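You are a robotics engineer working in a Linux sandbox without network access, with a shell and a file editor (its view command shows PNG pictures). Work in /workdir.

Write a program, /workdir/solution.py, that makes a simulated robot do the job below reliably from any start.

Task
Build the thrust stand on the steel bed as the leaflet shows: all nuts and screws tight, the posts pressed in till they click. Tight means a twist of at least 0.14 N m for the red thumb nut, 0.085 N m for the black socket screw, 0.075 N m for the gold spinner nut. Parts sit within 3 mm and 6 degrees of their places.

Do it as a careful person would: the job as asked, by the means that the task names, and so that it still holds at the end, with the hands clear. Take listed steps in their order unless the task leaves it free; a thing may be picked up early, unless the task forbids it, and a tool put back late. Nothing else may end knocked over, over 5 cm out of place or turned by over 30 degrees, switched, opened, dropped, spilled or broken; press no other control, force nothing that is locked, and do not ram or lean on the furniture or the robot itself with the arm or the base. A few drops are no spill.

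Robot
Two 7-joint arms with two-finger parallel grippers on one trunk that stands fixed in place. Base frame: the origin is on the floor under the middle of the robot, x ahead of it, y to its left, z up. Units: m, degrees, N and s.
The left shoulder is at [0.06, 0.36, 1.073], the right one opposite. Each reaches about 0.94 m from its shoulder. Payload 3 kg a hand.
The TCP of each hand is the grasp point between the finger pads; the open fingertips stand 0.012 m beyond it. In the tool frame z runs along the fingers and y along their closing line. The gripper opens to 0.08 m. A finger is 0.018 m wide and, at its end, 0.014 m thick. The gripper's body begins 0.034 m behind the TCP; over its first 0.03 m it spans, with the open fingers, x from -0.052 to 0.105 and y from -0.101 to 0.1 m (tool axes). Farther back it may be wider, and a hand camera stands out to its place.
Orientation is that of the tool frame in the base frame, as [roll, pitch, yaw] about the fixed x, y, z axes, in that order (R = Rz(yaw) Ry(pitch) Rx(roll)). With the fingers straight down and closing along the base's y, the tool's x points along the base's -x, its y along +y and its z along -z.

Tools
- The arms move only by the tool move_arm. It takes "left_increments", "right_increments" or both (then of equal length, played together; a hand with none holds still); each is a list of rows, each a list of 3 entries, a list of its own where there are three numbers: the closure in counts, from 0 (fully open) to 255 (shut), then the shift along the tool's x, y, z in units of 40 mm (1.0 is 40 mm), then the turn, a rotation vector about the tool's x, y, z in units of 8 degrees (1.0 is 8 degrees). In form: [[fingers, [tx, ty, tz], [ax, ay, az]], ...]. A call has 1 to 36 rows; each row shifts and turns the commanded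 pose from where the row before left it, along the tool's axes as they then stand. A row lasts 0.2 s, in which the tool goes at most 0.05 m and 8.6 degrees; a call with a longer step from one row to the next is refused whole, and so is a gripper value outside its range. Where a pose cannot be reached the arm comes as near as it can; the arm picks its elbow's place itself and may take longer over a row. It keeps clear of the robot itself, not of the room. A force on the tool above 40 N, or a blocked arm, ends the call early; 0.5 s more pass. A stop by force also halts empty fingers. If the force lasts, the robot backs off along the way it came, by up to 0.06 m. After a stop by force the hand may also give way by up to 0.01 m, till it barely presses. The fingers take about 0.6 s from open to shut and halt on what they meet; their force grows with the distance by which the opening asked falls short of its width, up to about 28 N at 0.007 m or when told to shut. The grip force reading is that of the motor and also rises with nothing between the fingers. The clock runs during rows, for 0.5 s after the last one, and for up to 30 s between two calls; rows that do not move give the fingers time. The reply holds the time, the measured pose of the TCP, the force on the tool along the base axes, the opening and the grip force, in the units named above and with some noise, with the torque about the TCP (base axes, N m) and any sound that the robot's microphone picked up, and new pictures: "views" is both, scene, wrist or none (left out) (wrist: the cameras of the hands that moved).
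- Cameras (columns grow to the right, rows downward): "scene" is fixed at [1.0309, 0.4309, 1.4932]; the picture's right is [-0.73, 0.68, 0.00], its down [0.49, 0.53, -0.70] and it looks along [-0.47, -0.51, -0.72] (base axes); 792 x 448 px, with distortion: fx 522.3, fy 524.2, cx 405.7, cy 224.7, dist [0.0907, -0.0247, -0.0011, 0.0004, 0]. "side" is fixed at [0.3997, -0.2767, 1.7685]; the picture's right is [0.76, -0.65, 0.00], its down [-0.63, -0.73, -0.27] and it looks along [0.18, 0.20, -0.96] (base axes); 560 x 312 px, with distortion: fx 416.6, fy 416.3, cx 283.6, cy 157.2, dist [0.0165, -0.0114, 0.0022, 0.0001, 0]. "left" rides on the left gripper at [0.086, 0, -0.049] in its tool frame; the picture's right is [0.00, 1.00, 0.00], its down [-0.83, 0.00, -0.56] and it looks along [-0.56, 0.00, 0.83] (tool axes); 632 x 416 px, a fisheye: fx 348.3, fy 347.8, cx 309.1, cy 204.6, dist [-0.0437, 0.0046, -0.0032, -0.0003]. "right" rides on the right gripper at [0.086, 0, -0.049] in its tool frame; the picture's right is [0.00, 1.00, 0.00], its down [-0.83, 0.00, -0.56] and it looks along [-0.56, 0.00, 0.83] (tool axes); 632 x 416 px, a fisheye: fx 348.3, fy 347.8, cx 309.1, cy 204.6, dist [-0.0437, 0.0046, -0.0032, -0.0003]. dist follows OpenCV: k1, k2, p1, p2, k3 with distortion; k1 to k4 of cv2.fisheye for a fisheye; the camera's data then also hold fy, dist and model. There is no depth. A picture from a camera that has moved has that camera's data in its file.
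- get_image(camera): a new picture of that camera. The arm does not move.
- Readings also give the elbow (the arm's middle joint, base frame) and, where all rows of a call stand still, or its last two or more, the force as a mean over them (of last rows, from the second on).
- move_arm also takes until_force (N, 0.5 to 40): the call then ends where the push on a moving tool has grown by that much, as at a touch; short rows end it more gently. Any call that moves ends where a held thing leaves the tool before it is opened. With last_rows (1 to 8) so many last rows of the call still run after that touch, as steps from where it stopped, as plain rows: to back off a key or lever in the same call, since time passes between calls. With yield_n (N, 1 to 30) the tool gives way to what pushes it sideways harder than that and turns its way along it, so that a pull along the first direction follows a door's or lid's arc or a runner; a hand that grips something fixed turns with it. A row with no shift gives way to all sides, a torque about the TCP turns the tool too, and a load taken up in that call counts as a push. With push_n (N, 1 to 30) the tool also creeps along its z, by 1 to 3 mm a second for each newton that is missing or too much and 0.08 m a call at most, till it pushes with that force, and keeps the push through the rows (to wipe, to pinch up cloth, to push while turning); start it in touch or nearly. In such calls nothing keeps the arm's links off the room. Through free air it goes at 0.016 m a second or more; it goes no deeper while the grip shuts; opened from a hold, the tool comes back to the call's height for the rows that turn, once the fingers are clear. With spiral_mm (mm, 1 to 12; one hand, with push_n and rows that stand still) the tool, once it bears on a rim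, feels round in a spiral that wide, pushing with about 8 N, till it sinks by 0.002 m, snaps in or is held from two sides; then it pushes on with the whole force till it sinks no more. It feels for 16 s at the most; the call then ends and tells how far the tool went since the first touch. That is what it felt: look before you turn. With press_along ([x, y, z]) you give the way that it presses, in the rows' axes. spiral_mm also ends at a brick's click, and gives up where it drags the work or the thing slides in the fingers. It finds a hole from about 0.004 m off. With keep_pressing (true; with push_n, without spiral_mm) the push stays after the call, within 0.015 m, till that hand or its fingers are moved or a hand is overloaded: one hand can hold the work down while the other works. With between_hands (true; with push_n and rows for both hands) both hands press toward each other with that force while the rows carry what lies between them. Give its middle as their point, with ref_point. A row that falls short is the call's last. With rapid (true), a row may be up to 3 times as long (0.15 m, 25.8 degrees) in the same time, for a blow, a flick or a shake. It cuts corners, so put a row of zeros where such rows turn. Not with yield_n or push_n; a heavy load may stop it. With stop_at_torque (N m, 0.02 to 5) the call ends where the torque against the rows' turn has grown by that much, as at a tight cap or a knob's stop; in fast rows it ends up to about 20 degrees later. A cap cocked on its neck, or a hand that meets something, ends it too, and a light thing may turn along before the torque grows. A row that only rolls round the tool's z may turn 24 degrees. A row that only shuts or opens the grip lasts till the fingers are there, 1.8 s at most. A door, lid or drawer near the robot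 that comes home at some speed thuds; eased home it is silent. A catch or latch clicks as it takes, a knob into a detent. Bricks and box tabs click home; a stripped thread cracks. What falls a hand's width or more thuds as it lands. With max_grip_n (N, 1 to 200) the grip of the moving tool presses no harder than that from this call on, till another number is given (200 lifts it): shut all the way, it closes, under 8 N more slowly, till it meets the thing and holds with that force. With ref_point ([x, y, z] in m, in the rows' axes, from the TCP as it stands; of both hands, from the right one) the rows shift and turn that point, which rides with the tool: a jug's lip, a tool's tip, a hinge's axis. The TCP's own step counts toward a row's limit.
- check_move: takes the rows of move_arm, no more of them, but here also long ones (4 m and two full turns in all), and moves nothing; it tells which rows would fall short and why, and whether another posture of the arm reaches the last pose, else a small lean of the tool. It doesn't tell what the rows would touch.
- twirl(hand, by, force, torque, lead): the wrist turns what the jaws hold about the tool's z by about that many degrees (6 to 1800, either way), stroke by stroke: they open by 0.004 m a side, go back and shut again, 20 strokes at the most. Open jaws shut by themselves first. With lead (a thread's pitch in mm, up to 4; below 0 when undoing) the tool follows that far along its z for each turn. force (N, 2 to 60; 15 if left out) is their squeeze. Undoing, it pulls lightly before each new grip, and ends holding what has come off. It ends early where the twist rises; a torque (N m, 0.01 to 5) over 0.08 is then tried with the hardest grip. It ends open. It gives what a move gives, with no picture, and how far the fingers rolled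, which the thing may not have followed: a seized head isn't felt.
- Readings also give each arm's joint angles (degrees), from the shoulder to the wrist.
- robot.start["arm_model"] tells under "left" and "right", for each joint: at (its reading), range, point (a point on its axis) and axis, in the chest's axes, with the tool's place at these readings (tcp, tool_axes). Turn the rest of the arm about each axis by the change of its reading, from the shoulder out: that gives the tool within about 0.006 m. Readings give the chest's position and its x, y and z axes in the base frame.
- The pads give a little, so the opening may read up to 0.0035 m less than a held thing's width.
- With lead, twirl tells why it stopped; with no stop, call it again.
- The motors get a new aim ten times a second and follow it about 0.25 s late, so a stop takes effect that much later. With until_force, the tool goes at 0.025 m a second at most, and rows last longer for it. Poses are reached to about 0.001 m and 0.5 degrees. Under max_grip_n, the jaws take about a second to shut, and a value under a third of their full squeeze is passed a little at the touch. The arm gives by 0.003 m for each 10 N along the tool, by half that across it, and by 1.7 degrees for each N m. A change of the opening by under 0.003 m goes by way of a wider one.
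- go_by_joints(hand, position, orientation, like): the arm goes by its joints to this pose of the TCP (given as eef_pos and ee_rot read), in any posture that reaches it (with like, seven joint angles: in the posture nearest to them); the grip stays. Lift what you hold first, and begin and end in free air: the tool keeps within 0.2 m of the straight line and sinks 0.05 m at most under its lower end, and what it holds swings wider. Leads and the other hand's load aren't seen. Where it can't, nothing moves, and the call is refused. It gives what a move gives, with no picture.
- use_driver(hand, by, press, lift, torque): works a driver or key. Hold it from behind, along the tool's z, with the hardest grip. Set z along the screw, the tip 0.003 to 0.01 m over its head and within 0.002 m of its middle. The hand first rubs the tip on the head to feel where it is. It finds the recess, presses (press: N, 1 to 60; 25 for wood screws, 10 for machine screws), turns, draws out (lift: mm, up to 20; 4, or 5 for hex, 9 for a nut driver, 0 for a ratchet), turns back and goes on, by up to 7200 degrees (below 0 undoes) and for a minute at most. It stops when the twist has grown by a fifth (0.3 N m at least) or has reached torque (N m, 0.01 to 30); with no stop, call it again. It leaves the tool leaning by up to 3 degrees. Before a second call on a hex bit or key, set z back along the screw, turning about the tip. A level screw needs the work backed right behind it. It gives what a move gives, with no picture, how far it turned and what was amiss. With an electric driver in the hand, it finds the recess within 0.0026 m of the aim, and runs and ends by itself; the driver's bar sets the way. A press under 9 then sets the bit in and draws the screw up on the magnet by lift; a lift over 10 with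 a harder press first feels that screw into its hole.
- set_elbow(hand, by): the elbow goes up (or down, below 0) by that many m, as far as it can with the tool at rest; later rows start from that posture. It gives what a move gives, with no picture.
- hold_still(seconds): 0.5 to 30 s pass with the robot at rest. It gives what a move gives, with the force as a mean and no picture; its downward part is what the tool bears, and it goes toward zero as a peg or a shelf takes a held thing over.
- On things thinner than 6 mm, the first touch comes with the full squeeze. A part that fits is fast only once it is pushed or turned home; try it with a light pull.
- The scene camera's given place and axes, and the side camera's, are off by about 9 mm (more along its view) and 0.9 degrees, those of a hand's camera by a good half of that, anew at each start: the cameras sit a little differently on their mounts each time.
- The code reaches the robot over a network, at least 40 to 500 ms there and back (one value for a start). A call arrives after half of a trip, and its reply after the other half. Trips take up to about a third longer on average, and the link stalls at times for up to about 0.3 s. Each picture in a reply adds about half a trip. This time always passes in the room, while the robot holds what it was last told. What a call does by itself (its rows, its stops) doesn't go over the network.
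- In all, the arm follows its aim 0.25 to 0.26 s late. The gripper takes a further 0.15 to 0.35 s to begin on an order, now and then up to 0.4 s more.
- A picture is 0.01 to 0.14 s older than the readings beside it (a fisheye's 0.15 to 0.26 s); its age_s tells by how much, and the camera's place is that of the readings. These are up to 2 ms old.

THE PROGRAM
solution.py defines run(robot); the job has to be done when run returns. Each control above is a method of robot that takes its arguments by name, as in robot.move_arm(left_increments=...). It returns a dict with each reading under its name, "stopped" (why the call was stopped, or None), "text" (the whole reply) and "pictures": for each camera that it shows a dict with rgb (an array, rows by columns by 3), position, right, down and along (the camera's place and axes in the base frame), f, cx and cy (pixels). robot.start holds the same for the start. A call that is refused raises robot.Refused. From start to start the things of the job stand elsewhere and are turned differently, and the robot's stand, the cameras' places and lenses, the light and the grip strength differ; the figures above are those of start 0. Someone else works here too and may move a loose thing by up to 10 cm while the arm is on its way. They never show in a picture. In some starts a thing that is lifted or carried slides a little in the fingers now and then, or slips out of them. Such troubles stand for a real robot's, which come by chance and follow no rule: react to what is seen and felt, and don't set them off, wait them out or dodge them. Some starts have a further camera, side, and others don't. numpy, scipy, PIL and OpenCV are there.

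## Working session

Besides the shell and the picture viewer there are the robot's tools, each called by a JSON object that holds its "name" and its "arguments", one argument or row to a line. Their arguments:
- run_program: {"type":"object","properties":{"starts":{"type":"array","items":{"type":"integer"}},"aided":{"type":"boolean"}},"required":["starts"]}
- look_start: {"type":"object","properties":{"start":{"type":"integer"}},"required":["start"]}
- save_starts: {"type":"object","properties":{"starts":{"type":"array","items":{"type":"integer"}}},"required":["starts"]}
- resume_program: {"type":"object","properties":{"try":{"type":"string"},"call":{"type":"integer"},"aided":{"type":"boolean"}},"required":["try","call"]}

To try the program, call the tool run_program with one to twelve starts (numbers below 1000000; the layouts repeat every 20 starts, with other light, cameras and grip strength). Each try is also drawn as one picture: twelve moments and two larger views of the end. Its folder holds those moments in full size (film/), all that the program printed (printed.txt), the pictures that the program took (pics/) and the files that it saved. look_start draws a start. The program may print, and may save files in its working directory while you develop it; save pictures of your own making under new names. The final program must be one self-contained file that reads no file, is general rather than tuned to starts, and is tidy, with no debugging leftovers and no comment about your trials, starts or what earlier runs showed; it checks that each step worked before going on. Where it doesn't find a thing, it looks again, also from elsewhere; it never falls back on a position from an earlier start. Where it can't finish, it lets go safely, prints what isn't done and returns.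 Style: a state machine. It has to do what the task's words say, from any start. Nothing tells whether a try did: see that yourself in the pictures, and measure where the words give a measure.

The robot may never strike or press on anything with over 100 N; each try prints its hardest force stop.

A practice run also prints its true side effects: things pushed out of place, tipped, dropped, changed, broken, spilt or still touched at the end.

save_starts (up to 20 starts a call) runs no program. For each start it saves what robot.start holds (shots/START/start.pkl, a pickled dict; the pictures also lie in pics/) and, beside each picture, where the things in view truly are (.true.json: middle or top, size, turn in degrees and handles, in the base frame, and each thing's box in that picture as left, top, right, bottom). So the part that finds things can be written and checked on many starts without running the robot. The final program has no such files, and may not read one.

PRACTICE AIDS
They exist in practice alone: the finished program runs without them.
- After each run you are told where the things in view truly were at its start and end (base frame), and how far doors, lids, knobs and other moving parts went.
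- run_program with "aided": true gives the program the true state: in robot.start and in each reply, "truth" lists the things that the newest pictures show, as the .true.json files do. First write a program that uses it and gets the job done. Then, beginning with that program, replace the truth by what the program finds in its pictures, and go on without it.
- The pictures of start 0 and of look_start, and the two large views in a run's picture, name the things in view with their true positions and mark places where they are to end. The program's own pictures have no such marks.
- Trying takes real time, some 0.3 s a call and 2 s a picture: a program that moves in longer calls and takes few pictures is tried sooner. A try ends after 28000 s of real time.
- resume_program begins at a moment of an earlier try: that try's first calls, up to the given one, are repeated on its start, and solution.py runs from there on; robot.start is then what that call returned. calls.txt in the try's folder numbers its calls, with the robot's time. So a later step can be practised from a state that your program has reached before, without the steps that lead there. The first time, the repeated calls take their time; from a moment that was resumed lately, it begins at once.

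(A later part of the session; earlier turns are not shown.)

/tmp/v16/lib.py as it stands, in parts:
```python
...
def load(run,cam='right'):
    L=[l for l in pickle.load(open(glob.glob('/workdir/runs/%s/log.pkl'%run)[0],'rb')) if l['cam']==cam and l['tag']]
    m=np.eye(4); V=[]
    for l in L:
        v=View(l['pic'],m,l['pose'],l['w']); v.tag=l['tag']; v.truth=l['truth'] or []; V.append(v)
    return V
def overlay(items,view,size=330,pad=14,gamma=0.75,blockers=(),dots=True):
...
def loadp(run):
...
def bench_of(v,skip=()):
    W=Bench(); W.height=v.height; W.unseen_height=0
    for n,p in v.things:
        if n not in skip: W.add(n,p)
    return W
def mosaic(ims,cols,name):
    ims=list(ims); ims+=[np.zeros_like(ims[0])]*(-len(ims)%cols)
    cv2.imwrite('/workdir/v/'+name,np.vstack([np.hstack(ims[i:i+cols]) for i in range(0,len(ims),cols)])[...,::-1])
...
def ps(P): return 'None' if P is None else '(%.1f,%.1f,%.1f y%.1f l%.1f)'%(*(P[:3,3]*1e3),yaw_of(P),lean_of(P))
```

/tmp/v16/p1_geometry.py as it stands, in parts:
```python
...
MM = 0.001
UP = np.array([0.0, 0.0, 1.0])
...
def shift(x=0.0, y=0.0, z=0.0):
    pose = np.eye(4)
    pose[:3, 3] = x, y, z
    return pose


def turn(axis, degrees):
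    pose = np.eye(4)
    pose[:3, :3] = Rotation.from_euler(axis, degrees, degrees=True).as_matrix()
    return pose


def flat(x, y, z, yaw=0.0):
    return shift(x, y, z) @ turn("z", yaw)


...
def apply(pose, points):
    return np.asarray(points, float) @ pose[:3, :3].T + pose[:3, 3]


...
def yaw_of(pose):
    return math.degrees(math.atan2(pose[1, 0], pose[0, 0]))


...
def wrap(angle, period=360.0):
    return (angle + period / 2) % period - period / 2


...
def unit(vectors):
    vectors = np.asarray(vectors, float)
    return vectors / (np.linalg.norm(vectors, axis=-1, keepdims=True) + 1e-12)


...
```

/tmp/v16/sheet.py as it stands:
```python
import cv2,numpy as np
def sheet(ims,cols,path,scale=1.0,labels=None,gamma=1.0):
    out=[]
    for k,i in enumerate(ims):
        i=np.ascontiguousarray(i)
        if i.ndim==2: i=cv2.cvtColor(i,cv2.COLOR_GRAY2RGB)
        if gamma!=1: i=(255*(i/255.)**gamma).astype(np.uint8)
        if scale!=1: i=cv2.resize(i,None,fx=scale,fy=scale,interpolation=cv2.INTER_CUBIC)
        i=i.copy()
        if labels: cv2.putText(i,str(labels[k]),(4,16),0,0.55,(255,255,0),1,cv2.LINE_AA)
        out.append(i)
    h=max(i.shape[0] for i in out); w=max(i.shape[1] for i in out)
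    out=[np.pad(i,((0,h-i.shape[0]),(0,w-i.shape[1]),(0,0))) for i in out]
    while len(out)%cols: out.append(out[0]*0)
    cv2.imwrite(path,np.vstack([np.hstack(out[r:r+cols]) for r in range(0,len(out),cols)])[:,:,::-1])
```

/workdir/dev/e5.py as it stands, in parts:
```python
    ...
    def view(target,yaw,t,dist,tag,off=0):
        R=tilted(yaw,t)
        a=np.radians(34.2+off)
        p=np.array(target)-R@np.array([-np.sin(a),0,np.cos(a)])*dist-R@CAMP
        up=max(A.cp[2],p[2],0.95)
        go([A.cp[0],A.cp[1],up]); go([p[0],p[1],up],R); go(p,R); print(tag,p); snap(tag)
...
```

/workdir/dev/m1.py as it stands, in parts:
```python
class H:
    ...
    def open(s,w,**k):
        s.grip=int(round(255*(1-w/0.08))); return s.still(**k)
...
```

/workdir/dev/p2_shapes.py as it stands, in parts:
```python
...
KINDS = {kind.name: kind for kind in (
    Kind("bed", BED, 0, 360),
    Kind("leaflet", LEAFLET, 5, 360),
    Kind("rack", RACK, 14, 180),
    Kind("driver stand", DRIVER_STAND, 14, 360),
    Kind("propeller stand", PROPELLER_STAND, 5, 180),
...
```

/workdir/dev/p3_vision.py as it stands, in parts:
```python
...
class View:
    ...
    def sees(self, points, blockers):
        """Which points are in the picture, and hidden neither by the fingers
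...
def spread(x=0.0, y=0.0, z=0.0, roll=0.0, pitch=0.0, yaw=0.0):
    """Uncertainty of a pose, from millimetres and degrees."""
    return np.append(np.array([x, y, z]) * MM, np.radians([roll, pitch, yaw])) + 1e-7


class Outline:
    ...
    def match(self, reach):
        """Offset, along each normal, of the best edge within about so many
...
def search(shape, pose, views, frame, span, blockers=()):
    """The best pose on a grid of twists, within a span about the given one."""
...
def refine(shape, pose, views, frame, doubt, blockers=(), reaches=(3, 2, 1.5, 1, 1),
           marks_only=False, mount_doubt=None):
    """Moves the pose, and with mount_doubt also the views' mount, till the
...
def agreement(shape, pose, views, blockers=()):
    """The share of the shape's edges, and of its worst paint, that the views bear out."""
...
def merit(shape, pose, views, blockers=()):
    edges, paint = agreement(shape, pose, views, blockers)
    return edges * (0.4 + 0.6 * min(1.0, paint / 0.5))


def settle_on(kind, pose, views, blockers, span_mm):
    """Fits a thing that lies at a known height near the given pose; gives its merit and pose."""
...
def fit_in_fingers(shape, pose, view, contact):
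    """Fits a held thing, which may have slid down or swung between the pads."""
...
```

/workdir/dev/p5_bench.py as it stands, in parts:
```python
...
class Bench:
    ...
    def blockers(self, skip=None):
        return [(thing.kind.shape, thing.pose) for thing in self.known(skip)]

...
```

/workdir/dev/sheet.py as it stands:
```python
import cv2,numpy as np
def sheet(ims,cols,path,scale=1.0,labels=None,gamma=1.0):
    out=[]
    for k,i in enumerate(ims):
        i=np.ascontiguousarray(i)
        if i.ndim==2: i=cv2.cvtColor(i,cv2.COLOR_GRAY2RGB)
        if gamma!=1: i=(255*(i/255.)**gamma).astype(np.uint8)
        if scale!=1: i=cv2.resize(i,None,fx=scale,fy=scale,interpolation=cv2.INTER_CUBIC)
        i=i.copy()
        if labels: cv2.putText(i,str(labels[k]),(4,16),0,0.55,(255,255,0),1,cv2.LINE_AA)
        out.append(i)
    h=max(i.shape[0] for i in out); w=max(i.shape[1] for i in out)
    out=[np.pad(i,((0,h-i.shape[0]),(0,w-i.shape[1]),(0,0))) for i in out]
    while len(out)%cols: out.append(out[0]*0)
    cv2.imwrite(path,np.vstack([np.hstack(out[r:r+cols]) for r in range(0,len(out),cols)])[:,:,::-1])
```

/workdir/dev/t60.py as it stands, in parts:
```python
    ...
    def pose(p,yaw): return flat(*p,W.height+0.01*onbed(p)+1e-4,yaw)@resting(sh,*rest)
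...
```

```bash
cd /workdir/dev; cat p6_plan.py; sed -n 1,88p p1_geometry.py
```

```text
# --------------------------------------------------------------------------
# Planning: poses that are in reach and clear of everything, and ways to them
# --------------------------------------------------------------------------

PAD_MIDDLE = (0, 4)
PAD_SPOTS = (PAD_MIDDLE, (2.5, 4), (-2.5, 4), (0, 7), (5.5, 5), (-5.5, 5), (0, 9.5),
             (4, 8), (-4, 8), (6.5, 9.5), (-6.5, 9.5))
TILTS = np.arange(-90, 46, 5)
ROLLS = (5, -5, 10, -10)
SHOVES = np.array([0, 10, 20, 30, 45, 60, 75, 90, 105, 120, 135]) * MM
MOST_FALL = 8 * MM
LIFT_TO_SPARE = 0.09
SWIVELS = np.arange(-45, 46, 15)


@dataclass
class Grasp:
    approach: np.ndarray  # pose of the thing in the tool frame before the fingers shut
    hold: np.ndarray      # the same once the pads have lined it up
    contact: np.ndarray   # where the pads touch it, in the tool frame
    width: float
    opening: float        # of the fingers before and after


def link_gaps(bench, hand, joints, skip=None):
    """How far each of the arm's links stays from the wall and the things, for rows of joint angles."""
    links = hand.arm.links(joints)
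    return np.minimum(bench.wall_gap(links), bench.relief(skip).headroom(links, Relief.WIDE))


def strains(bench, hand, tools, openings, skip=None):
    """A cost for each tool pose, at which the fingers take the given openings:
    small with room to spare, infinite if it can't be taken."""
    _, firsts, copies = np.unique(tools.reshape(-1, 16).round(4) + 0.0, axis=0,
                                  return_index=True, return_inverse=True)
    tools, relief = tools[firsts], bench.relief(skip)
    costs = np.zeros(len(tools))
    for snag in bench.snags:
        apart = inverse(snag) @ tools
        costs += 5 * ((np.linalg.norm(apart[:, :3, 3], axis=1) < 12 * MM) & (apart.trace(0, 1, 2) > 3.9))

    def charge(chosen, room, least, ample, weight=1):
        costs[chosen] += np.where(room < least, np.inf, weight * ramp(room, ample, least))
        return np.flatnonzero(np.isfinite(costs))

    alive = np.arange(len(tools))
    jaws = [fingers(opening) for opening in np.atleast_1d(openings)]
    for shapes, margin, least, cramps in ((jaws, Relief.TIGHT, 0.9 * MM, (2.5, 0.7)),
                                          ([HAND], Relief.FAIR, 4 * MM, (1.5,))):
        corners = apply_each(tools[alive], np.vstack([shape.corners for shape in shapes]))
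        charge(alive, bench.wall_gap(corners), 1.5 * MM, 15 * MM, 3)
        alive = charge(alive, relief.headroom(corners, margin), least, 2 * least, 0)
        points = apply_each(tools[alive], np.vstack([shape.cloud for shape in shapes]))
        for wider, cramp in enumerate(cramps, margin + 1):
            costs[alive] += cramp * (relief.headroom(points, wider) < least)
        alive = charge(alive, relief.headroom(points, margin), least, 2 * least)
    for lift in (0, LIFT_TO_SPARE):
        if len(alive):
            joints, room = hand.arm.solve(raised(tools[alive], lift))
            costs[alive] += 0.05 * np.abs(joints[:, 6] - hand.joints[6])
            charge(alive, link_gaps(bench, hand, joints, skip).min(1), 4 * MM, 30 * MM, 2)
            alive = charge(alive, room, 3, 18)
    return costs[copies.ravel()]


def easiest(bench, hand, tools, openings, extra=0.0, skip=None):
    """The index of the best of some tool poses, or None."""
    tools = np.asarray(tools)
    costs = strains(bench, hand, tools, openings, skip) + extra
    return int(costs.argmin()) if np.isfinite(costs.min()) else None


def grip_frames(thing, pairs):
    """The tool frames that close on a thing along the most level lines of a set of grips."""
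    down = -thing.pose[:3, 2] if lean_of(thing.pose) < 20 else -UP
    lines = np.array([thing.pose[:3, :3] @ line for _, line in pairs])
    most_slope = min(0.62, np.abs(lines @ down).min() + 0.05)
    frames = []
    for (point, _), line in zip(pairs, lines):
        for side in (line, -line) if abs(line @ down) < most_slope else ():
            across = unit(np.cross(side, down))
            frames.append(shift(*apply(thing.pose, point)))
            frames[-1][:3, :3] = np.stack([across, side, np.cross(across, side)], 1)
    return np.array(frames)


def grasp_groups(thing):
    """Ways to grip a thing, the best first: (cost, width, frames on the thing, frames in which
    the fingers shut, tilt, spot on the pads, opening). Where the two frames differ, the pads
    turn the thing as they shut."""
    groups = []
    for rank, (width, pairs) in enumerate(thing.kind.grips):
        frames = grip_frames(thing, pairs)
        if not len(frames):
            continue
        slopes = np.degrees(np.arctan(-frames[:, 2, 1] / frames[:, 2, 2]))
        stances = [(0, frames, 16), (2, frames, 8)]
        if np.abs(slopes).max() > 4:
            levelled = frames @ np.array([turn("x", slope) for slope in slopes])
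            stances += [(2, levelled, 20), (4, levelled, 12)]
        if 8 * MM < width < 33 * MM:
            stances += [(2 + abs(roll), frames @ turn("x", roll), 8) for roll in ROLLS]
        for (misfit, shutting, spare), tilt, spot in itertools.product(stances, TILTS, PAD_SPOTS):
            cost = 3 * rank + misfit + abs(tilt) / 8 + math.dist(spot, PAD_MIDDLE) / 4
            contact = np.array([spot[0], 0, spot[1]]) * MM
            groups.append((cost, width, frames, shutting, tilt, contact, min(FULL_OPENING, width + spare * MM)))
    return sorted(groups, key=lambda group: group[0])


def plan_grasp(bench, hand, thing, goals, end_on=False):
    """The best grasp that can be had both where the thing is and at one of its goals, or None.
    goals gives poses and their costs for an array of holds. With end_on, the thing's axis must
    come to lie along the tool's."""
    best_cost, best, probes, relief = np.inf, None, thing.kind.shape.probes, bench.relief()
    for cost, width, frames, shutting, tilt, contact, opening in grasp_groups(thing):
        if cost > best_cost - 0.5:
            break
        stance = turn("y", -tilt) @ shift(*-contact)
        tools, holds = shutting @ stance, inverse(frames @ stance) @ thing.pose
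        usable = relief.headroom(apply_each(tools, fingers(opening).cloud), Relief.TIGHT) > 0.9 * MM
        usable &= relief.headroom(apply_each(tools, HAND.corners), Relief.FAIR) > 4 * MM
        if end_on:
            usable &= (holds[:, 2, 2] < -0.999) & (abs(contact[0]) < MM) & (shutting is frames)
        if not usable.any():
            continue
        tools, holds = tools[usable], holds[usable]
        poses, costs = goals(holds)
        placing = poses @ inverse(holds)[:, None]
        costs = cost + costs + np.maximum(0, np.degrees(np.arccos(-placing[..., 2, 2].clip(-1, 1))) - 45) / 5
        if costs.min() < best_cost:
            costs += strains(bench, hand, tools, (width, opening), thing)[:, None]
        for index in np.flatnonzero(costs.min(1) < best_cost):
            held = apply(holds[index], probes)
            if HAND.depth(held).min() < 1.5 * MM or fingers(width + 3 * MM).depth(held).min() < 0:
                costs[index] = np.inf
        hopeful = costs < best_cost
        if hopeful.any():
            costs[hopeful] += strains(bench, hand, placing[hopeful], (width, opening), thing)
        if costs.min() < best_cost:
            best_cost, index = costs.min(), costs.min(1).argmin()
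            best = Grasp(inverse(tools[index]) @ thing.pose, holds[index], contact, width, opening)
    return best


def free_spots(bench, hands, thing):
    """The middles of three wide free patches of the mat, other than the thing's own, that the hands reach well."""
    (front, back), (right, left) = bench.mat
    inset = max(thing.kind.shape.radius + 20 * MM, 60 * MM)
    spots = np.mgrid[front + inset:back - inset:0.01, right + 0.12:left - inset:0.01].reshape(2, -1).T
    merits = np.minimum(bench.relief(thing).room_round(spots, bench.height + MM), inset + 50 * MM)
    for hand in set(hands):
        span = np.linalg.norm(spots - hand.arm.points[0, :2], axis=1)
        merits -= np.maximum(0, np.abs(span - 0.55) - 0.13) + 0.01 * np.abs(span - 0.55)
    chosen = [apply(thing.last_pose if thing.pose is None else thing.pose, thing.kind.shape.centre)[:2]]
    for apart in (30 * MM, 80 * MM, 80 * MM):
        merits[np.linalg.norm(spots - chosen[-1], axis=1) < apart] -= 1
        chosen.append(spots[merits.argmax()])
    return chosen[1:]


def set_downs(bench, hands, thing):
    """Goals at which a thing can be let go on the mat, so that it settles as near
    to upright as may be, and leaves the first of the hands room to grip it anew."""
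    kind, relief = thing.kind, bench.relief(thing)
    tools = np.array([pointing_down((0, 0, 0), 0, tilt) for tilt in TILTS])
    lowest = np.minimum(apply_each(tools, fingers(0).corners)[..., 2].min(1) - 1.2 * MM,
                        apply_each(tools, HAND.corners)[..., 2].min(1) - 5 * MM)
    stands = np.array([flat(*spot, bench.height, yaw)
                       for spot in free_spots(bench, hands, thing) for yaw in range(0, 360, 30)])
    next_grips = [pointing_down((0, 0, 20 * MM), yaw, tilt) for yaw in (0, 180) for tilt in (20, -45)]
    awkward = np.isinf(strains(bench, hands[0], (stands[:, None] @ next_grips).reshape(-1, 4, 4), 30 * MM, thing))
    awkward = awkward.reshape(len(stands), -1).sum(1)
    probes = kind.shape.probes[::len(kind.shape.probes) // 60 + 1]

    def goals(holds):
        poses = tools @ holds[:, None]
        bottoms = (poses[..., 2, :3] @ kind.shape.corners.T).min(-1) + poses[..., 2, 3]
        falls = np.maximum(0, bottoms - lowest)
        leans = kind.leans_from_rests(poses[..., 2, :3]) / list(kind.rests.values())
        costs = np.where(leans < 1, 30 * np.arange(len(kind.rests)) + 6 * leans, np.inf).min(-1)
        costs += np.where(falls < MOST_FALL, falls / MM, np.inf) + np.abs(TILTS) / 20
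        poses[..., :2, 3] = -poses[..., :2, :3] @ kind.shape.centre
        poses[..., 2, 3] += falls - bottoms
        best = np.arange(len(holds))[:, None], costs.argsort(1)[:, :3]
        poses = (stands @ poses[best][:, :, None]).reshape(-1, 4, 4)
        crowded = relief.headroom(apply_each(poses, probes), Relief.WIDE) < -MM
        costs = np.where(crowded, np.inf, (costs[best][..., None] + awkward).ravel())
        return poses.reshape(len(holds), -1, 4, 4), costs.reshape(len(holds), -1)

    return goals


def shove_gains(bench, thing, ways):
    """How much nearer to the open a thing gets (ways, lengths) if it is pushed; -inf if it is blocked."""
    body = apply(thing.pose, thing.kind.shape.cloud)
    bottom = body[:, 2].min()
    probes = body[body[:, 2] > bottom + 2 * MM][::len(body) // 120 + 1]
    gaps = np.array([bench.gaps(probes + SHOVES[:, None, None] * way, thing) for way in ways])
    blocked = np.maximum.accumulate(gaps < np.minimum(gaps[:, :1], MM) - 0.5 * MM, 1)
    ends = (thing.centre + SHOVES[:, None] * ways[:, None])[..., :2]
    (front, back), (right, left) = bench.mat
    astray = np.linalg.norm(ends - ends.clip((front + 0.05, right + 0.1), (back - 0.05, left)), axis=-1)
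    room = np.minimum(bench.relief(thing).room_round(ends, bottom + 3 * MM), thing.kind.shape.radius / 2 + 35 * MM)
    return np.where(blocked | (SHOVES < 20 * MM), -np.inf, (room - astray - SHOVES / 8) / (4 * MM))


def plan_shove(bench, hand, thing):
    """The first and last tool pose of a level push with the shut fingers that takes a thing into the open, or None."""
    body, ways = apply(thing.pose, thing.kind.shape.cloud), circle(1)
    heights = {body[:, 2].min() + 2.5 * MM, max(body[:, 2].min() + 2.5 * MM, body[:, 2].max() - 6 * MM)}
    strokes, costs = [], []
    for way, gains in zip(ways, shove_gains(bench, thing, ways)):
        course = flat(*thing.centre[:2], 0, math.degrees(math.atan2(way[1], way[0])))
        along, aside, _ = apply(inverse(course), body).T
        stances = itertools.product(range(0, 360, 90), (0, 25, -25, -50), np.array((0, 7, -7, 12, -12)) * MM, heights)
        for yaw, tilt, offset, height in stances if np.isfinite(gains.max()) else ():
            tool = pointing_down((0, 0, 0), yaw, tilt)
            tips = apply(tool, fingers(0).corners[fingers(0).corners[:, 2] > -7 * MM])
            behind = along[np.abs(aside - offset) < 17 * MM].min() - 5 * MM - tips[:, 0].max()
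            start = course @ shift(behind, offset - tips[tips[:, 2].argsort()[:8], 1].mean(), height - tips[:, 2].min()) @ tool
            strokes.append([shift(*((length + 5 * MM * (length > 0)) * way)) @ start for length in SHOVES])
            costs.append(abs(offset) / (6 * MM) + abs(tilt) / 25 + (height - min(heights)) / (8 * MM) - gains)
    if not strokes:
        return None
    strokes, costs = np.array(strokes), np.array(costs)
    costs += strains(bench, hand, strokes[:, 0], 0)[:, None]
    needed = np.maximum.accumulate(np.isfinite(costs)[:, ::-1], 1)[:, ::-1]
    passing = np.full(costs.shape, np.inf)
    passing[needed] = strains(bench, hand, strokes[needed], 0, thing) if needed.any() else ()
    costs += np.maximum.accumulate(passing, 1)
    best = np.unravel_index(costs.argmin(), costs.shape)
    return (strokes[best[0], 0], strokes[best]) if np.isfinite(costs[best]) else None


def plan_view(bench, hand, target, reach, yaw, tilt, earlier=()):
    """A tool pose from which the camera sees a point, about as asked and not as in earlier views, or None."""
    options = list(itertools.product((1, 1.25, 1.6), range(-180, 180, 15), range(-30, 31, 10)))
    costs = np.array([8 * (farther - 1) + abs(aside) / 25 + abs(more) / 12 for farther, aside, more in options])
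    tools = np.array([pointing_down(target, yaw + aside, tilt + more)
                      @ shift(*(-farther * reach * CAMERA_SIGHT - CAMERA_ON_TOOL))
                      for farther, aside, more in options])
    eyes = apply_each(tools, CAMERA_ON_TOOL[None])[:, 0]
    for shape, pose in bench.blockers():
        costs += 4 * shape.shades(apply(inverse(pose), eyes), apply(inverse(pose), target))
    for view in earlier:
        costs += 5 * (unit(eyes - target) @ unit(view.pose[:3, 3] - target) > math.cos(math.radians(20)))
    costs -= costs.min()
    for chosen in (costs < 2, costs < 5, costs < np.inf):
        index = easiest(bench, hand, tools[chosen], FULL_OPENING, costs[chosen])
        if index is not None:
            return tools[chosen][index]
    return None


def plan_way(bench, hand, goal):
    """Poses that lead up and across, over everything in the way, to above a goal."""
    ends, _ = hand.arm.solve([hand.aim, goal])
    ends[0] = hand.joints + wrap(ends[0] - hand.joints, 2 * math.pi)
    count = math.ceil(max(np.degrees(np.abs(ends[1] - ends[0]).max()) / 7, distance(hand.aim, goal) / 0.03))
    tools, _, _ = hand.arm.forward(np.linspace(*ends, max(count, 1) + 1))
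    tools[0], tools[-1] = hand.aim, goal
    asked = FULL_OPENING * (1 - hand.closure / SHUT)
    cloud = [HAND.cloud[::3], fingers(hand.opening).probes]
    cloud.append(apply(hand.hold, hand.load.kind.shape.probes) if hand.load else fingers(asked).probes)
    cloud = np.vstack(cloud)
    tools[:, 1, 3] += np.maximum(0, 15 * MM - bench.wall_gap(apply_each(tools, cloud)))
    points = apply_each(tools, cloud)
    room = np.minimum(bench.relief().headroom(points, Relief.WIDE) - (0.03 if hand.load else 0.02),
                      points[..., 2].min(1) - bench.height - 0.06)
    heights = np.pad(tools[:, 2, 3] - room, 1, "edge")
    heights = np.max([heights[:-2], heights[1:-1], heights[2:], np.linspace(*tools[[0, -1], 2, 3], len(tools))], 0)
    tools[:, 2, 3] = np.minimum(np.maximum.accumulate(heights), np.maximum.accumulate(heights[::-1])[::-1])
    return [raised(hand.aim, tools[0, 2, 3] - hand.aim[2, 3]), *tools, raised(goal, tools[-1, 2, 3] - goal[2, 3])]


def plan_posture(bench, hand, way):
    """Joint angles to take at the start of a way so that the elbow stays clear
    and ends upright, or None if the present ones will do."""
    others, room = hand.arm.solve([way[0]] * len(SWIVELS), SWIVELS)
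    passed = hand.arm.trace(np.vstack([hand.joints, others[room > 3]]), way)
    gaps = np.min([link_gaps(bench, hand, joints) for joints in passed], 0)
    costs = (3 * ramp(gaps, 45 * MM, 5 * MM).sum(1) + 2 * ramp(hand.arm.room(passed).min(0), 3, -15)
             + np.abs(np.degrees(passed[-1, :, 2])) / 30)
    costs[1:] += 1
    return passed[0, costs.argmin()] if costs.argmin() else None


def travel(bench, hand, goal):
    if distance(hand.aim, goal) < 8 * MM and angle_between(hand.aim, goal) < 4:
        hand.follow([goal])
        return
    way, stride = plan_way(bench, hand, goal), 0.02 if hand.load else 0.045
    off_wall = max(0, 40 * MM - bench.wall_gap(apply(way[0], HAND.corners)))
    free_air = shift(0, off_wall, 40 * MM) @ way[0]
    posture = plan_posture(bench, hand, [free_air, *way, goal])
    if posture is not None:
        hand.follow([way[0], free_air], stride)
        hand.take_posture(free_air, posture)
        way = plan_way(bench, hand, goal)
    hand.follow(way, stride)
    if distance(hand.pose, way[-1]) > 6 * MM or angle_between(hand.pose, way[-1]) > 4:
        clear = bench.height + 0.26 + (hand.load.kind.shape.radius if hand.load else 0)
        above = raised(way[-1], max(0, clear - way[-1][2, 3]))
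        hand.aim = hand.pose
        hand.rise(max(0, clear - hand.pose[2, 3]))
        hand.take_posture(above, hand.arm.solve([above])[0][0])
    if distance(hand.aim, goal) > 0.1 * MM:
        hand.follow([goal], stride)
"""Builds the thrust stand of the leaflet with a two-armed robot.

A state machine walks through the leaflet's steps. Every part is found with a
hand camera by fitting its shape to the pictures, is looked at again just
before it is gripped and once more in the fingers, is set in by feel, and is
checked in its place before the next step begins.
"""
import enum
import functools
import itertools
import math
from dataclasses import dataclass, replace

import cv2
import numpy as np
from scipy.spatial import ConvexHull
from scipy.spatial.transform import Rotation

MM = 0.001
UP = np.array([0.0, 0.0, 1.0])


# --------------------------------------------------------------------------
# Poses (4 x 4 matrices)
# --------------------------------------------------------------------------

def shift(x=0.0, y=0.0, z=0.0):
    pose = np.eye(4)
    pose[:3, 3] = x, y, z
    return pose


def turn(axis, degrees):
    pose = np.eye(4)
    pose[:3, :3] = Rotation.from_euler(axis, degrees, degrees=True).as_matrix()
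    return pose


def flat(x, y, z, yaw=0.0):
    return shift(x, y, z) @ turn("z", yaw)


def raised(pose, height):
    return shift(z=height) @ pose


def inverse(pose):
    return np.linalg.inv(pose)


def apply(pose, points):
    return np.asarray(points, float) @ pose[:3, :3].T + pose[:3, 3]


def apply_each(poses, points):
    return points @ poses[:, :3, :3].transpose(0, 2, 1) + poses[:, None, :3, 3]


def yaw_of(pose):
    return math.degrees(math.atan2(pose[1, 0], pose[0, 0]))


def lean_of(pose):
    """Angle between the pose's z axis and straight up."""
    return math.degrees(math.acos(np.clip(pose[2, 2], -1, 1)))


def wrap(angle, period=360.0):
    return (angle + period / 2) % period - period / 2


def angle_between(a, b):
    return math.degrees(Rotation.from_matrix(a[:3, :3].T @ b[:3, :3]).magnitude())


def distance(a, b):
    return float(np.linalg.norm(a[:3, 3] - b[:3, 3]))


def unit(vectors):
    vectors = np.asarray(vectors, float)
    return vectors / (np.linalg.norm(vectors, axis=-1, keepdims=True) + 1e-12)


def pointing_down(position, yaw=0.0, tilt=0.0):
    """Tool pose with the fingers down. At yaw 0 the camera is on the robot's
    side; a positive tilt, about the closing line, lowers the camera."""
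    return flat(*position, yaw) @ turn("y", 180.0 - tilt)
```

```bash
cd /workdir/dev; cat > t80.py <<'EOF'
# in-hand fits: old vs with swing
from lib import *
import sys
NM={'spacer':'block','load cell':'cell','thumb nut':'thumb','spinner nut':'spinner'}
OR={'block':(0,0,6),'cell':(-53.5,0,13.25),'thumb':(0,0,7),'motor':(0,0,24),'screw':(0,0,9),'driver':(0,0,71.5),'propeller':(0,0,4.5),'spinner':(0,0,11),'post':(0,0,38),'guard ring':(0,0,8)}
def err(name,P,truth):
    n=NM.get(name,name); c=apply(P,np.array(OR[n])*MM); T=[t for t in truth if n in t['name'] and 'stand' not in t['name']]
    if not T: return None
    cen=lambda t:np.array(t['centre'])-(apply(turn('z',t['yaw']),(6.75*MM,0,0)) if n=='guard ring' else 0)
    t=min(T,key=lambda t:np.linalg.norm(cen(t)-c)); k=KINDS[name]
    return np.append((c-cen(t))*1e3,wrap(yaw_of(P)-t['yaw'],k.period) if k.period else 0)
def new(shape, pose, view, contact):
    line = view.tool[:3, 1]
    frame = shift(*apply(view.tool, contact))
    frame[:3, :3] = np.stack([unit(np.cross(line, UP)), line, unit(UP - line[2] * line)], 1)
    sw = search(shape, pose, [view], frame, spread(1.5, 0, 1.5, 0, 0, 6))
    sw = refine(shape, sw, [view], frame, spread(1, 0.3, 1, 0.3, 1, 3))
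    return merit(shape, sw, [view]), sw
for run in sys.argv[2:]:
    for v in loadp(run):
        if v.load and v.load[0] in sys.argv[1].split(','):
            name,hold,contact=v.load; sh=KINDS[name].shape; P=v.tool@hold
            a=fit_in_fingers(sh,P,v,contact); b=new(sh,P,v,contact)
            print(run,v.n,v.tag[:5],name,'old %.2f'%a[0],err(name,a[1],v.truth),'swung %.2f'%b[0],err(name,b[1],v.truth),'<<' if b[0]>a[0] else '',flush=True)
EOF
timeout 550 python3 t80.py "guard ring" 020_start75 015_start15 015_start37 015_start1001 015_start25 019_start62 020_start70 020_start72 020_start77 020_start78 020_start79
```

```text
020_start75 618 grip  guard ring old 0.57 [ 0.27  0.71 -1.06  3.6 ] swung 0.74 [ 0.68  0.68 -1.25  0.13] <<
020_start75 620 carry guard ring old 0.61 [-0.39  0.57 -0.27  3.71] swung 0.57 [-0.37  0.58 -0.28  3.3 ] 
020_start75 635 set_i guard ring old 0.49 [-0.28  1.13 -1.92  3.92] swung 0.46 [-0.25  1.16 -1.96  3.71] 
020_start75 638 carry guard ring old 0.65 [ 0.55 -0.54 -1.28  3.12] swung 0.59 [ 0.62 -0.62 -1.41  2.9 ] 
020_start75 646 set_i guard ring old 0.64 [ 1.24 -0.92 -1.15  3.48] swung 0.64 [ 1.24 -0.95 -1.18  3.23] 
020_start75 649 carry guard ring old 0.69 [ 0.71 -0.36 -0.33  3.54] swung 0.64 [ 0.75 -0.4  -0.43  3.14] 
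020_start75 660 set_i guard ring old 0.71 [ 0.93 -0.8  -1.03  3.54] swung 0.63 [ 0.87 -0.68 -0.89  3.55] 
020_start75 663 carry guard ring old 0.60 [ 0.17  1.32 -1.05  3.29] swung 0.56 [ 0.16  1.38 -1.13  2.86] 
020_start75 673 set_i guard ring old 0.55 [-0.28  1.42 -1.67  3.68] swung 0.50 [-0.12  1.4  -1.46  3.11] 
020_start75 701 grip  guard ring old 0.55 [ 0.41  0.82 -1.1   0.25] swung 0.55 [ 0.12  1.05 -1.35 -0.26] 
020_start75 703 carry guard ring old 0.66 [-0.33  0.75 -1.12 -0.56] swung 0.63 [-0.46  0.89 -1.33 -0.9 ] 
015_start15 524 grip  guard ring old 0.63 [ 1.27  0.86 -0.86  2.78] swung 0.77 [ 1.4   0.84 -0.91  0.08] <<
015_start15 526 carry guard ring old 0.65 [ 0.07  1.09 -0.75  2.75] swung 0.62 [ 0.06  1.14 -0.8   3.18] 
015_start37 616 grip  guard ring old 0.53 [-0.1   0.96  0.17 -3.  ] swung 0.77 [-0.26  1.28 -0.03 -0.2 ] <<
015_start37 618 carry guard ring old 0.62 [-0.3   1.17 -0.5  -2.48] swung 0.60 [-0.35  1.22 -0.56 -3.01] 
015_start1001 663 grip  guard ring old 0.66 [ 0.47  0.59 -0.82  1.69] swung 0.79 [ 0.49  0.61 -0.87 -0.31] <<
015_start1001 665 carry guard ring old 0.72 [ 0.07  0.99 -0.72  1.26] swung 0.79 [ 0.15  1.06 -0.83 -0.47] <<
015_start25 543 grip  guard ring old 0.38 [ 1.82 -2.59 -0.48 -2.26] swung 0.63 [ 0.86 -0.2  -0.33 -0.16] <<
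015_start25 546 carry guard ring old 0.42 [ 1.1   0.   -1.89 -1.83] swung 0.63 [ 0.13  0.73 -0.08  0.36] <<
015_start25 548 carry guard ring old 0.48 [ 1.73 -0.66 -1.77 -1.91] swung 0.58 [ 1.38 -0.45 -0.8  -0.76] <<
019_start62 760 grip  guard ring old 0.55 [-0.74  1.75 -2.19 -2.33] swung 0.72 [-1.07  0.62 -0.92 -0.55] <<
019_start62 781 grip  guard ring old 0.77 [-2.63 -0.83 -2.22 -1.56] swung 0.76 [-1.92 -0.75 -2.63 -0.19] 
019_start62 905 grip  guard ring old 0.18 [ 3.37  1.07  4.32 -1.13] swung 0.11 [ 2.97  1.12  4.18 -0.49] 
019_start62 907 carry guard ring old 0.13 [  1.74  -4.78  -6.61 -25.55] swung 0.14 [ -3.5    3.38  -6.09 -19.33] <<
020_start70 538 grip  guard ring old 0.69 [ 1.05 -1.16 -0.19  0.47] swung 0.69 [ 1.39 -1.19 -0.45  0.18] <<
020_start70 540 carry guard ring old 0.75 [ 1.13 -0.11 -0.56  0.51] swung 0.72 [ 1.17 -0.07 -0.61  0.28] 
020_start72 542 grip  guard ring old 0.80 [ 0.92 -0.6  -0.7  -0.91] swung 0.78 [ 0.98 -0.61 -0.72 -0.49] 
020_start72 544 carry guard ring old 0.79 [ 1.18 -0.83 -1.44  0.  ] swung 0.73 [ 1.22 -0.84 -1.48  0.05] 
020_start77 644 grip  guard ring old 0.85 [ 0.61 -0.05 -0.95 -0.27] swung 0.80 [ 0.66 -0.03 -1.06 -0.37] 
020_start77 646 carry guard ring old 0.76 [ 0.4   0.69 -0.82 -0.34] swung 0.18 [-3.97  3.03  6.36  3.57] 
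020_start77 648 carry guard ring old 0.82 [ 0.37  1.08 -1.    0.1 ] swung 0.79 [ 0.26  1.02 -0.85  0.09] 
020_start78 651 grip  guard ring old 0.77 [-0.53  0.09 -0.8   0.9 ] swung 0.72 [-0.71  0.29 -0.97  0.33] 
020_start78 654 carry guard ring old 0.82 [-0.21  0.4  -0.66  0.18] swung 0.75 [-0.14  0.49 -0.73 -0.23] 
020_start79 525 grip  guard ring old 0.81 [ 0.62  0.38 -0.28  0.31] swung 0.77 [ 0.8   0.49 -0.59  0.63] 
020_start79 527 carry guard ring old 0.89 [ 0.8  -0.79 -1.25 -0.05] swung 0.83 [ 0.74 -0.74 -1.22  0.12] 
```

```bash
cd /workdir/dev; timeout 570 python3 t80.py "propeller,motor,load cell,spacer,driver,screw,post,thumb nut,spinner nut" 020_start75 020_start70 020_start72 020_start77 020_start78 020_start79 015_start25 015_start30 015_start14 015_start20 > /tmp/o80.txt; wc -l /tmp/o80.txt; grep '<<' /tmp/o80.txt
```

```text
263 /tmp/o80.txt
020_start75 527 grip  post old 0.71 [-0.42  0.17  0.45  0.  ] swung 0.76 [-0.64  0.05  0.07  0.  ] <<
020_start72 512 grip  post old 0.71 [ 0.41  0.26 -0.49  0.  ] swung 0.73 [ 1.56  0.45 -0.79  0.  ] <<
020_start77 316 grip  driver old 0.71 [ 0.24 -0.04 -1.37 -0.77] swung 0.72 [-0.18 -0.21 -0.67 -3.33] <<
020_start77 380 carry driver old 0.71 [ 0.56  0.65 -2.26  0.24] swung 0.73 [ 0.1   0.46 -1.98 -1.32] <<
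020_start79 76 carry load cell old 0.69 [ 0.43 -0.41 -0.5   0.33] swung 0.69 [ 0.43 -0.41 -0.5   0.33] <<
015_start25 240 carry screw old 0.67 [-0.47 -0.14 -0.29  0.  ] swung 0.72 [-0.3  -0.1  -0.37  0.  ] <<
```

```bash
cd /workdir/dev; grep -n -i 'spinner' /workdir/runs/020_start78/out.txt | cut -c1-220 | head -60; cat t48.py
```

```text
20:      spinner nut (366.4,-705.9,739.5 y0.0 l0.0)
219:#397 t1319 cpu52 GRIP spinner nut sb0.0
221:#397 t1319 cpu56 STAGE spinner nut sb0.0
223:    #406 in hand 0.36 moved(-0.0,-0.1,0.1) turned 0.0 spinner err(0.0,-0.7,-0.9) yaw0.0 truelean0
224:#413 t1365 cpu61 RECOVER spinner nut sb1.0
225:#414 t1366 cpu61 NEXT_STEP spinner nut sb1.0
226:#414 t1366 cpu61 LOCATE spinner nut sb1.0
242:  !! #474 Trouble the spinner nut can't be found
243:#474 t1598 cpu135 RECOVER spinner nut sb4.0
244:#475 t1609 cpu135 NEXT_STEP spinner nut sb4.0
245:#475 t1609 cpu135 LOCATE spinner nut sb4.0
247:    #482 examine (641.2,-145.4,739.4 y137.8 l5.6) spinner err(-0.6,0.4,-0.7) yaw0.0 truelean0
248:#482 t1632 cpu144 NEXT_STEP spinner nut sb4.0
249:#482 t1632 cpu144 GRIP spinner nut sb4.0
251:    #484 settle 0.44 (641.2,-145.6,739.4 y137.8 l5.6) spinner err(-0.5,0.1,-0.7) yaw0.0 truelean0
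253:    #494 in hand 0.44 moved(-0.3,0.4,0.6) turned 5.6 spinner err(-0.8,1.0,-0.5) yaw0.0 truelean1
254:#494 t1660 cpu145 CARRY spinner nut sb4.0
255:    #496 in hand 0.61 moved(-0.0,-0.1,-0.2) turned 0.0 spinner err(0.0,0.3,-0.0) yaw0.0 truelean1
258:  !! #502 Trouble the spinner nut has to be gripped anew
259:#502 t1679 cpu145 RECOVER spinner nut sb5.0
260:#503 t1680 cpu145 NEXT_STEP spinner nut sb5.0
261:#503 t1680 cpu145 LOCATE spinner nut sb5.0
263:    #511 examine (652.9,-524.1,740.2 y44.8 l0.1) spinner err(-0.1,-0.1,0.2) yaw0.0 truelean0
264:#511 t1697 cpu149 NEXT_STEP spinner nut sb5.0
265:#511 t1697 cpu149 GRIP spinner nut sb5.0
267:    #513 settle 0.82 (652.6,-524.2,740.2 y44.8 l0.1) spinner err(-0.4,-0.2,0.2) yaw0.0 truelean0
269:    #523 in hand 0.52 moved(-0.0,-0.1,-0.3) turned 0.0 spinner err(-0.1,-0.2,-0.2) yaw0.0 truelean0
270:#523 t1720 cpu149 CARRY spinner nut sb5.0
271:    #525 in hand 0.50 moved(0.1,0.0,0.1) turned 0.0 spinner err(-0.3,0.3,-0.3) yaw0.0 truelean1
274:#525 t1726 cpu149 SET_IN spinner nut sb5.0
275:#540 t1804 cpu150 CHECK spinner nut sb5.0
278:    #541 holder 0.76 (538.9,-374.8,821.0 y54.4 l1.1) rel (-0.1,-0.2,2.5 y142.5 l1.1) spinner err(-0.3,0.1,-0.0) yaw0.0 truelean0
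279:    #541 holder 0.75 (539.0,-374.8,821.2 y54.4 l0.8) rel (-0.2,-0.1,2.7 y142.5 l0.8) spinner err(-0.2,0.2,0.2) yaw0.0 truelean0
280:#541 t1805 cpu150 TWIRL spinner nut sb5.0
281:#548 t1886 cpu150 CHECK spinner nut sb5.0
284:    #549 holder 0.79 (539.2,-374.9,819.3 y54.4 l0.5) rel (0.0,0.1,0.9 y142.5 l0.5) spinner err(0.1,0.1,0.3) yaw0.0 truelean0
285:    #549 holder 0.75 (539.1,-374.9,820.0 y54.3 l3.4) rel (-0.1,-0.0,1.6 y142.4 l3.4) spinner err(-0.2,0.7,1.0) yaw0.0 truelean0
286:#549 t1887 cpu150 NEXT_STEP spinner nut sb5.0
# replay of a search: run part near-views.. -- close-views..
from lib import *
import sys
class B(Builder):
    def __init__(s): s.step=None; s.seated={}
def builder(v,mat):
    b=B(); b.bench=bench_of(v); b.bench.mat=mat
    c=b.bench.named('load cell')[0]
    if c.pose is not None and c.pose[2,3]>0.755: b.seated['c']=c
    return b
def mat_of(run):
    import re; return eval(re.search(r'mat (\[\[.*\]\])',open('/workdir/runs/%s/out.txt'%run).read())[1])
if __name__=='__main__':
    run,name=sys.argv[1:3]; V=loadp(run); kind=KINDS[name]; ims=[]
    for spec in sys.argv[3:]:
        ns,xy,half=spec.split(':'); views=[byn(V,int(n)) for n in ns.split(',')]; b=builder(views[-1],mat_of(run))
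        for t in b.bench.named(name):
            if t.pose is not None and np.hypot(*(t.centre[:2]-np.array(eval(xy))/1e3))<0.04: t.pose=None
        t0=time.time(); F=b.candidates(kind,views,area_round(np.array(eval(xy))/1e3,float(half)/1e3))
        print(spec,'%.0fs'%(time.time()-t0),*['%.2f%s'%(sc,ps(P)) for sc,P in F[:4]],flush=True)
        ims+=[overlay([(kind.shape,F[0][1])],v,size=300) for v in views[:2]]
    mosaic(ims,4,'a.png')
```

```bash
cd /workdir/dev; sed -n 226,252p /workdir/runs/020_start78/out.txt | cut -c1-200; cat > t81.py <<'EOF'
from lib import *
V=loadp('020_start78'); k=KINDS['spinner nut']; ims=[]
P=flat(0.6417,-0.1457,0.740,0)
for v in V:
    if 414<=v.n<=484 and v.sees(P[None,:3,3],())[0] and np.linalg.norm(v.pose[:3,3]-P[:3,3])<0.3:
        W=bench_of(v,('spinner nut',)); sc,Q=settle_on(k,P,[v],W.blockers(),3)
        print(v.n,'%.2f'%sc,ps(Q),np.round(agreement(k.shape,Q,[v],W.blockers()),2),round(np.linalg.norm(v.pose[:3,3]-P[:3,3]),3))
        ims.append(overlay([(k.shape,Q)],v,size=240,pad=20))
mosaic(ims[:15],5,'a.png')
EOF
python3 t81.py
```

```text
#414 t1366 cpu61 LOCATE spinner nut sb1.0
    #422 candidates 0.42(640.7,-144.6,739.5 y0.0 l0.0) 0.39(640.7,-144.7,740.2 y-179.8 l0.4) 0.39(640.7,-144.7,740.2 y-179.8 l0.4)
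    #422 examine None 
    swing 2.3 propeller err(-0.5,0.2,1.0) yaw2.2 truelean0
    #426 candidates 0.73(640.3,-144.5,739.5 y-0.0 l0.0) 0.66(640.3,-144.1,739.5 y-180.0 l2.7) 0.66(640.3,-144.1,739.5 y0.0 l2.7)
    #434 candidates 0.42(640.5,-144.4,739.5 y0.0 l0.0) 0.37(640.5,-144.7,740.1 y39.4 l1.2) 0.37(640.6,-144.7,739.8 y-178.6 l1.3)
    #434 examine None 
    #440 candidates 0.19(533.6,-275.6,796.8 y-92.4 l122.0) 0.18(535.5,-280.0,794.2 y-85.0 l107.0) 0.17(533.7,-257.7,794.2 y95.8 l107.0)
    #440 examine None 
    #454 candidates 0.79(640.5,-144.8,739.5 y0.0 l0.0) 0.71(640.5,-144.8,740.1 y-0.0 l2.7) 0.71(640.5,-144.8,740.1 y180.0 l2.7)
    #460 candidates 0.39(640.6,-144.3,739.5 y0.0 l0.0) 0.39(641.3,-145.3,739.4 y138.9 l5.9) 0.37(640.1,-144.5,739.8 y179.5 l1.8)
    #460 examine None 
    #467 candidates 0.17(581.6,-564.4,739.5 y-0.0 l0.0) 0.13(574.2,-585.2,760.6 y-103.2 l92.0) 0.13(580.4,-563.8,740.6 y-179.6 l4.6)
    #467 examine None 
    #474 candidates 0.16(532.8,-259.5,794.2 y96.6 l107.0) 0.16(532.4,-278.3,796.8 y-96.4 l122.0) 0.15(531.4,-275.3,790.5 y78.1 l62.0)
    #474 examine None 
  !! #474 Trouble the spinner nut can't be found
#474 t1598 cpu135 RECOVER spinner nut sb4.0
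#475 t1609 cpu135 NEXT_STEP spinner nut sb4.0
#475 t1609 cpu135 LOCATE spinner nut sb4.0
    #482 candidates 0.44(641.2,-145.4,739.4 y137.8 l5.6) 0.44(640.7,-144.6,739.5 y0.0 l0.0) 0.41(641.1,-145.3,739.3 y-42.9 l5.5)
    #482 examine (641.2,-145.4,739.4 y137.8 l5.6) spinner err(-0.6,0.4,-0.7) yaw0.0 truelean0
#482 t1632 cpu144 NEXT_STEP spinner nut sb4.0
#482 t1632 cpu144 GRIP spinner nut sb4.0
    grasp right tool(640.1,-144.2,755.8 y130.3 l5.6) roll0 contact[0. 0. 7.] open32 cpu0.1
    #484 settle 0.44 (641.2,-145.6,739.4 y137.8 l5.6) spinner err(-0.5,0.1,-0.7) yaw0.0 truelean0
    grasp right tool(640.1,-144.5,755.8 y122.7 l5.6) roll0 contact[0. 0. 7.] open32 cpu0.1
416 0.48 (640.7,-144.8,740.0 y0.0 l0.0) [0.48 0.54] 0.148
418 0.48 (640.7,-144.6,740.0 y0.0 l0.0) [0.51 0.44] 0.145
422 0.38 (640.4,-145.0,740.0 y0.0 l0.0) [0.51 0.29] 0.145
424 0.59 (640.4,-144.5,740.0 y-0.0 l0.0) [0.59 0.81] 0.286
426 0.84 (640.2,-144.8,740.0 y-0.0 l0.0) [0.84 0.78] 0.285
430 0.50 (640.5,-144.7,740.0 y-0.0 l0.0) [0.5  0.56] 0.149
432 0.45 (640.7,-144.9,740.0 y-0.0 l0.0) [0.46 0.48] 0.146
434 0.34 (640.4,-144.7,740.0 y0.0 l0.0) [0.49 0.25] 0.144
436 0.80 (640.5,-145.0,740.0 y-0.0 l0.0) [0.8  0.57] 0.222
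438 0.90 (640.9,-144.6,740.0 y-0.0 l0.0) [0.9  0.63] 0.289
440 0.72 (640.0,-145.6,740.0 y-0.0 l0.0) [0.72 0.57] 0.215
450 0.77 (640.3,-144.9,740.0 y0.0 l0.0) [0.77 0.85] 0.289
456 0.50 (640.7,-145.2,740.0 y-0.0 l0.0) [0.5  0.57] 0.148
458 0.49 (640.6,-144.8,740.0 y0.0 l0.0) [0.51 0.45] 0.147
460 0.27 (640.6,-144.7,740.0 y0.0 l0.0) [0.37 0.29] 0.146
470 0.84 (640.3,-144.8,740.0 y-0.0 l0.0) [0.84 0.54] 0.228
472 0.91 (640.4,-145.0,740.0 y0.0 l0.0) [0.91 0.57] 0.297
474 0.71 (640.3,-145.3,740.0 y0.0 l0.0) [0.71 0.56] 0.22
478 0.52 (640.3,-144.4,740.0 y0.0 l0.0) [0.55 0.46] 0.148
480 0.56 (640.6,-144.9,740.0 y0.0 l0.0) [0.57 0.49] 0.147
482 0.32 (640.7,-144.5,740.0 y0.0 l0.0) [0.46 0.24] 0.145
484 0.50 (640.7,-145.0,740.0 y-0.0 l0.0) [0.52 0.46] 0.16
```

View /workdir/v/a.png

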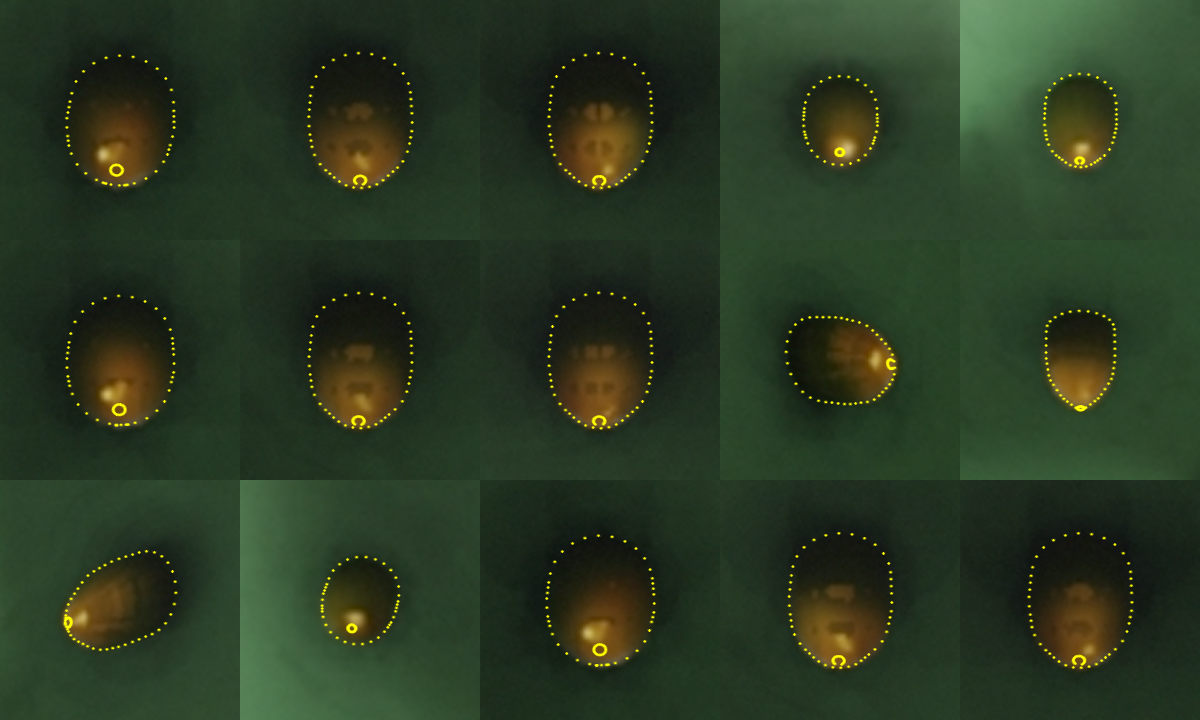

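```bash
cd /workdir/dev; cat > t82.py <<'EOF'
import re,glob,pickle,numpy as np
NM={'spacer':'block','load cell':'cell','thumb nut':'thumb','spinner nut':'spinner','propeller':'pink'}
rows=[]
for d in sorted(glob.glob('/workdir/runs/019_*')+glob.glob('/workdir/runs/020_*')):
    tr={}; f=open(d+'/pics.pk','rb')
    while True:
        try: x=pickle.load(f)
        except Exception: break
        tr[x['n']]=x['truth']
    L=open(d+'/out.txt').read().splitlines(); part=None
    for i,l in enumerate(L):
        m=re.match(r'#\d+ t\d+ cpu\d+ LOCATE (.*) sb(.*)',l)
        if m: part,sb=m[1],m[2]
        m=re.match(r'\s+#(\d+) examine',l)
        if m and 'candidates' in L[i-1]:
            c=re.search(r'candidates ([\d.-]+)\(([-\d.]+),([-\d.]+),([-\d.]+) y\S+ l([\d.]+)',L[i-1])
            if not c: continue
            n=int(m[1]); p=np.array([float(c[k]) for k in (2,3,4)])
            T=[t for k in tr if n-8<=k<=n for t in tr[k] if NM.get(part,part) in t['name'] and 'stand' not in t['name']]
            t=min(T,key=lambda t:np.linalg.norm(np.array(t['centre'])*1e3-p)) if T else None
            rows.append((part,float(c[1]),d[-11:],n,None if t is None else round(np.linalg.norm((np.array(t['centre'])*1e3-p)[:2])),float(c[5]),t and t['tilt']))
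for r in sorted(rows): print(*r)
EOF
python3 t82.py | awk '{print}' | column -c 200 | head -90
```

```text
bash: column: command not found
```

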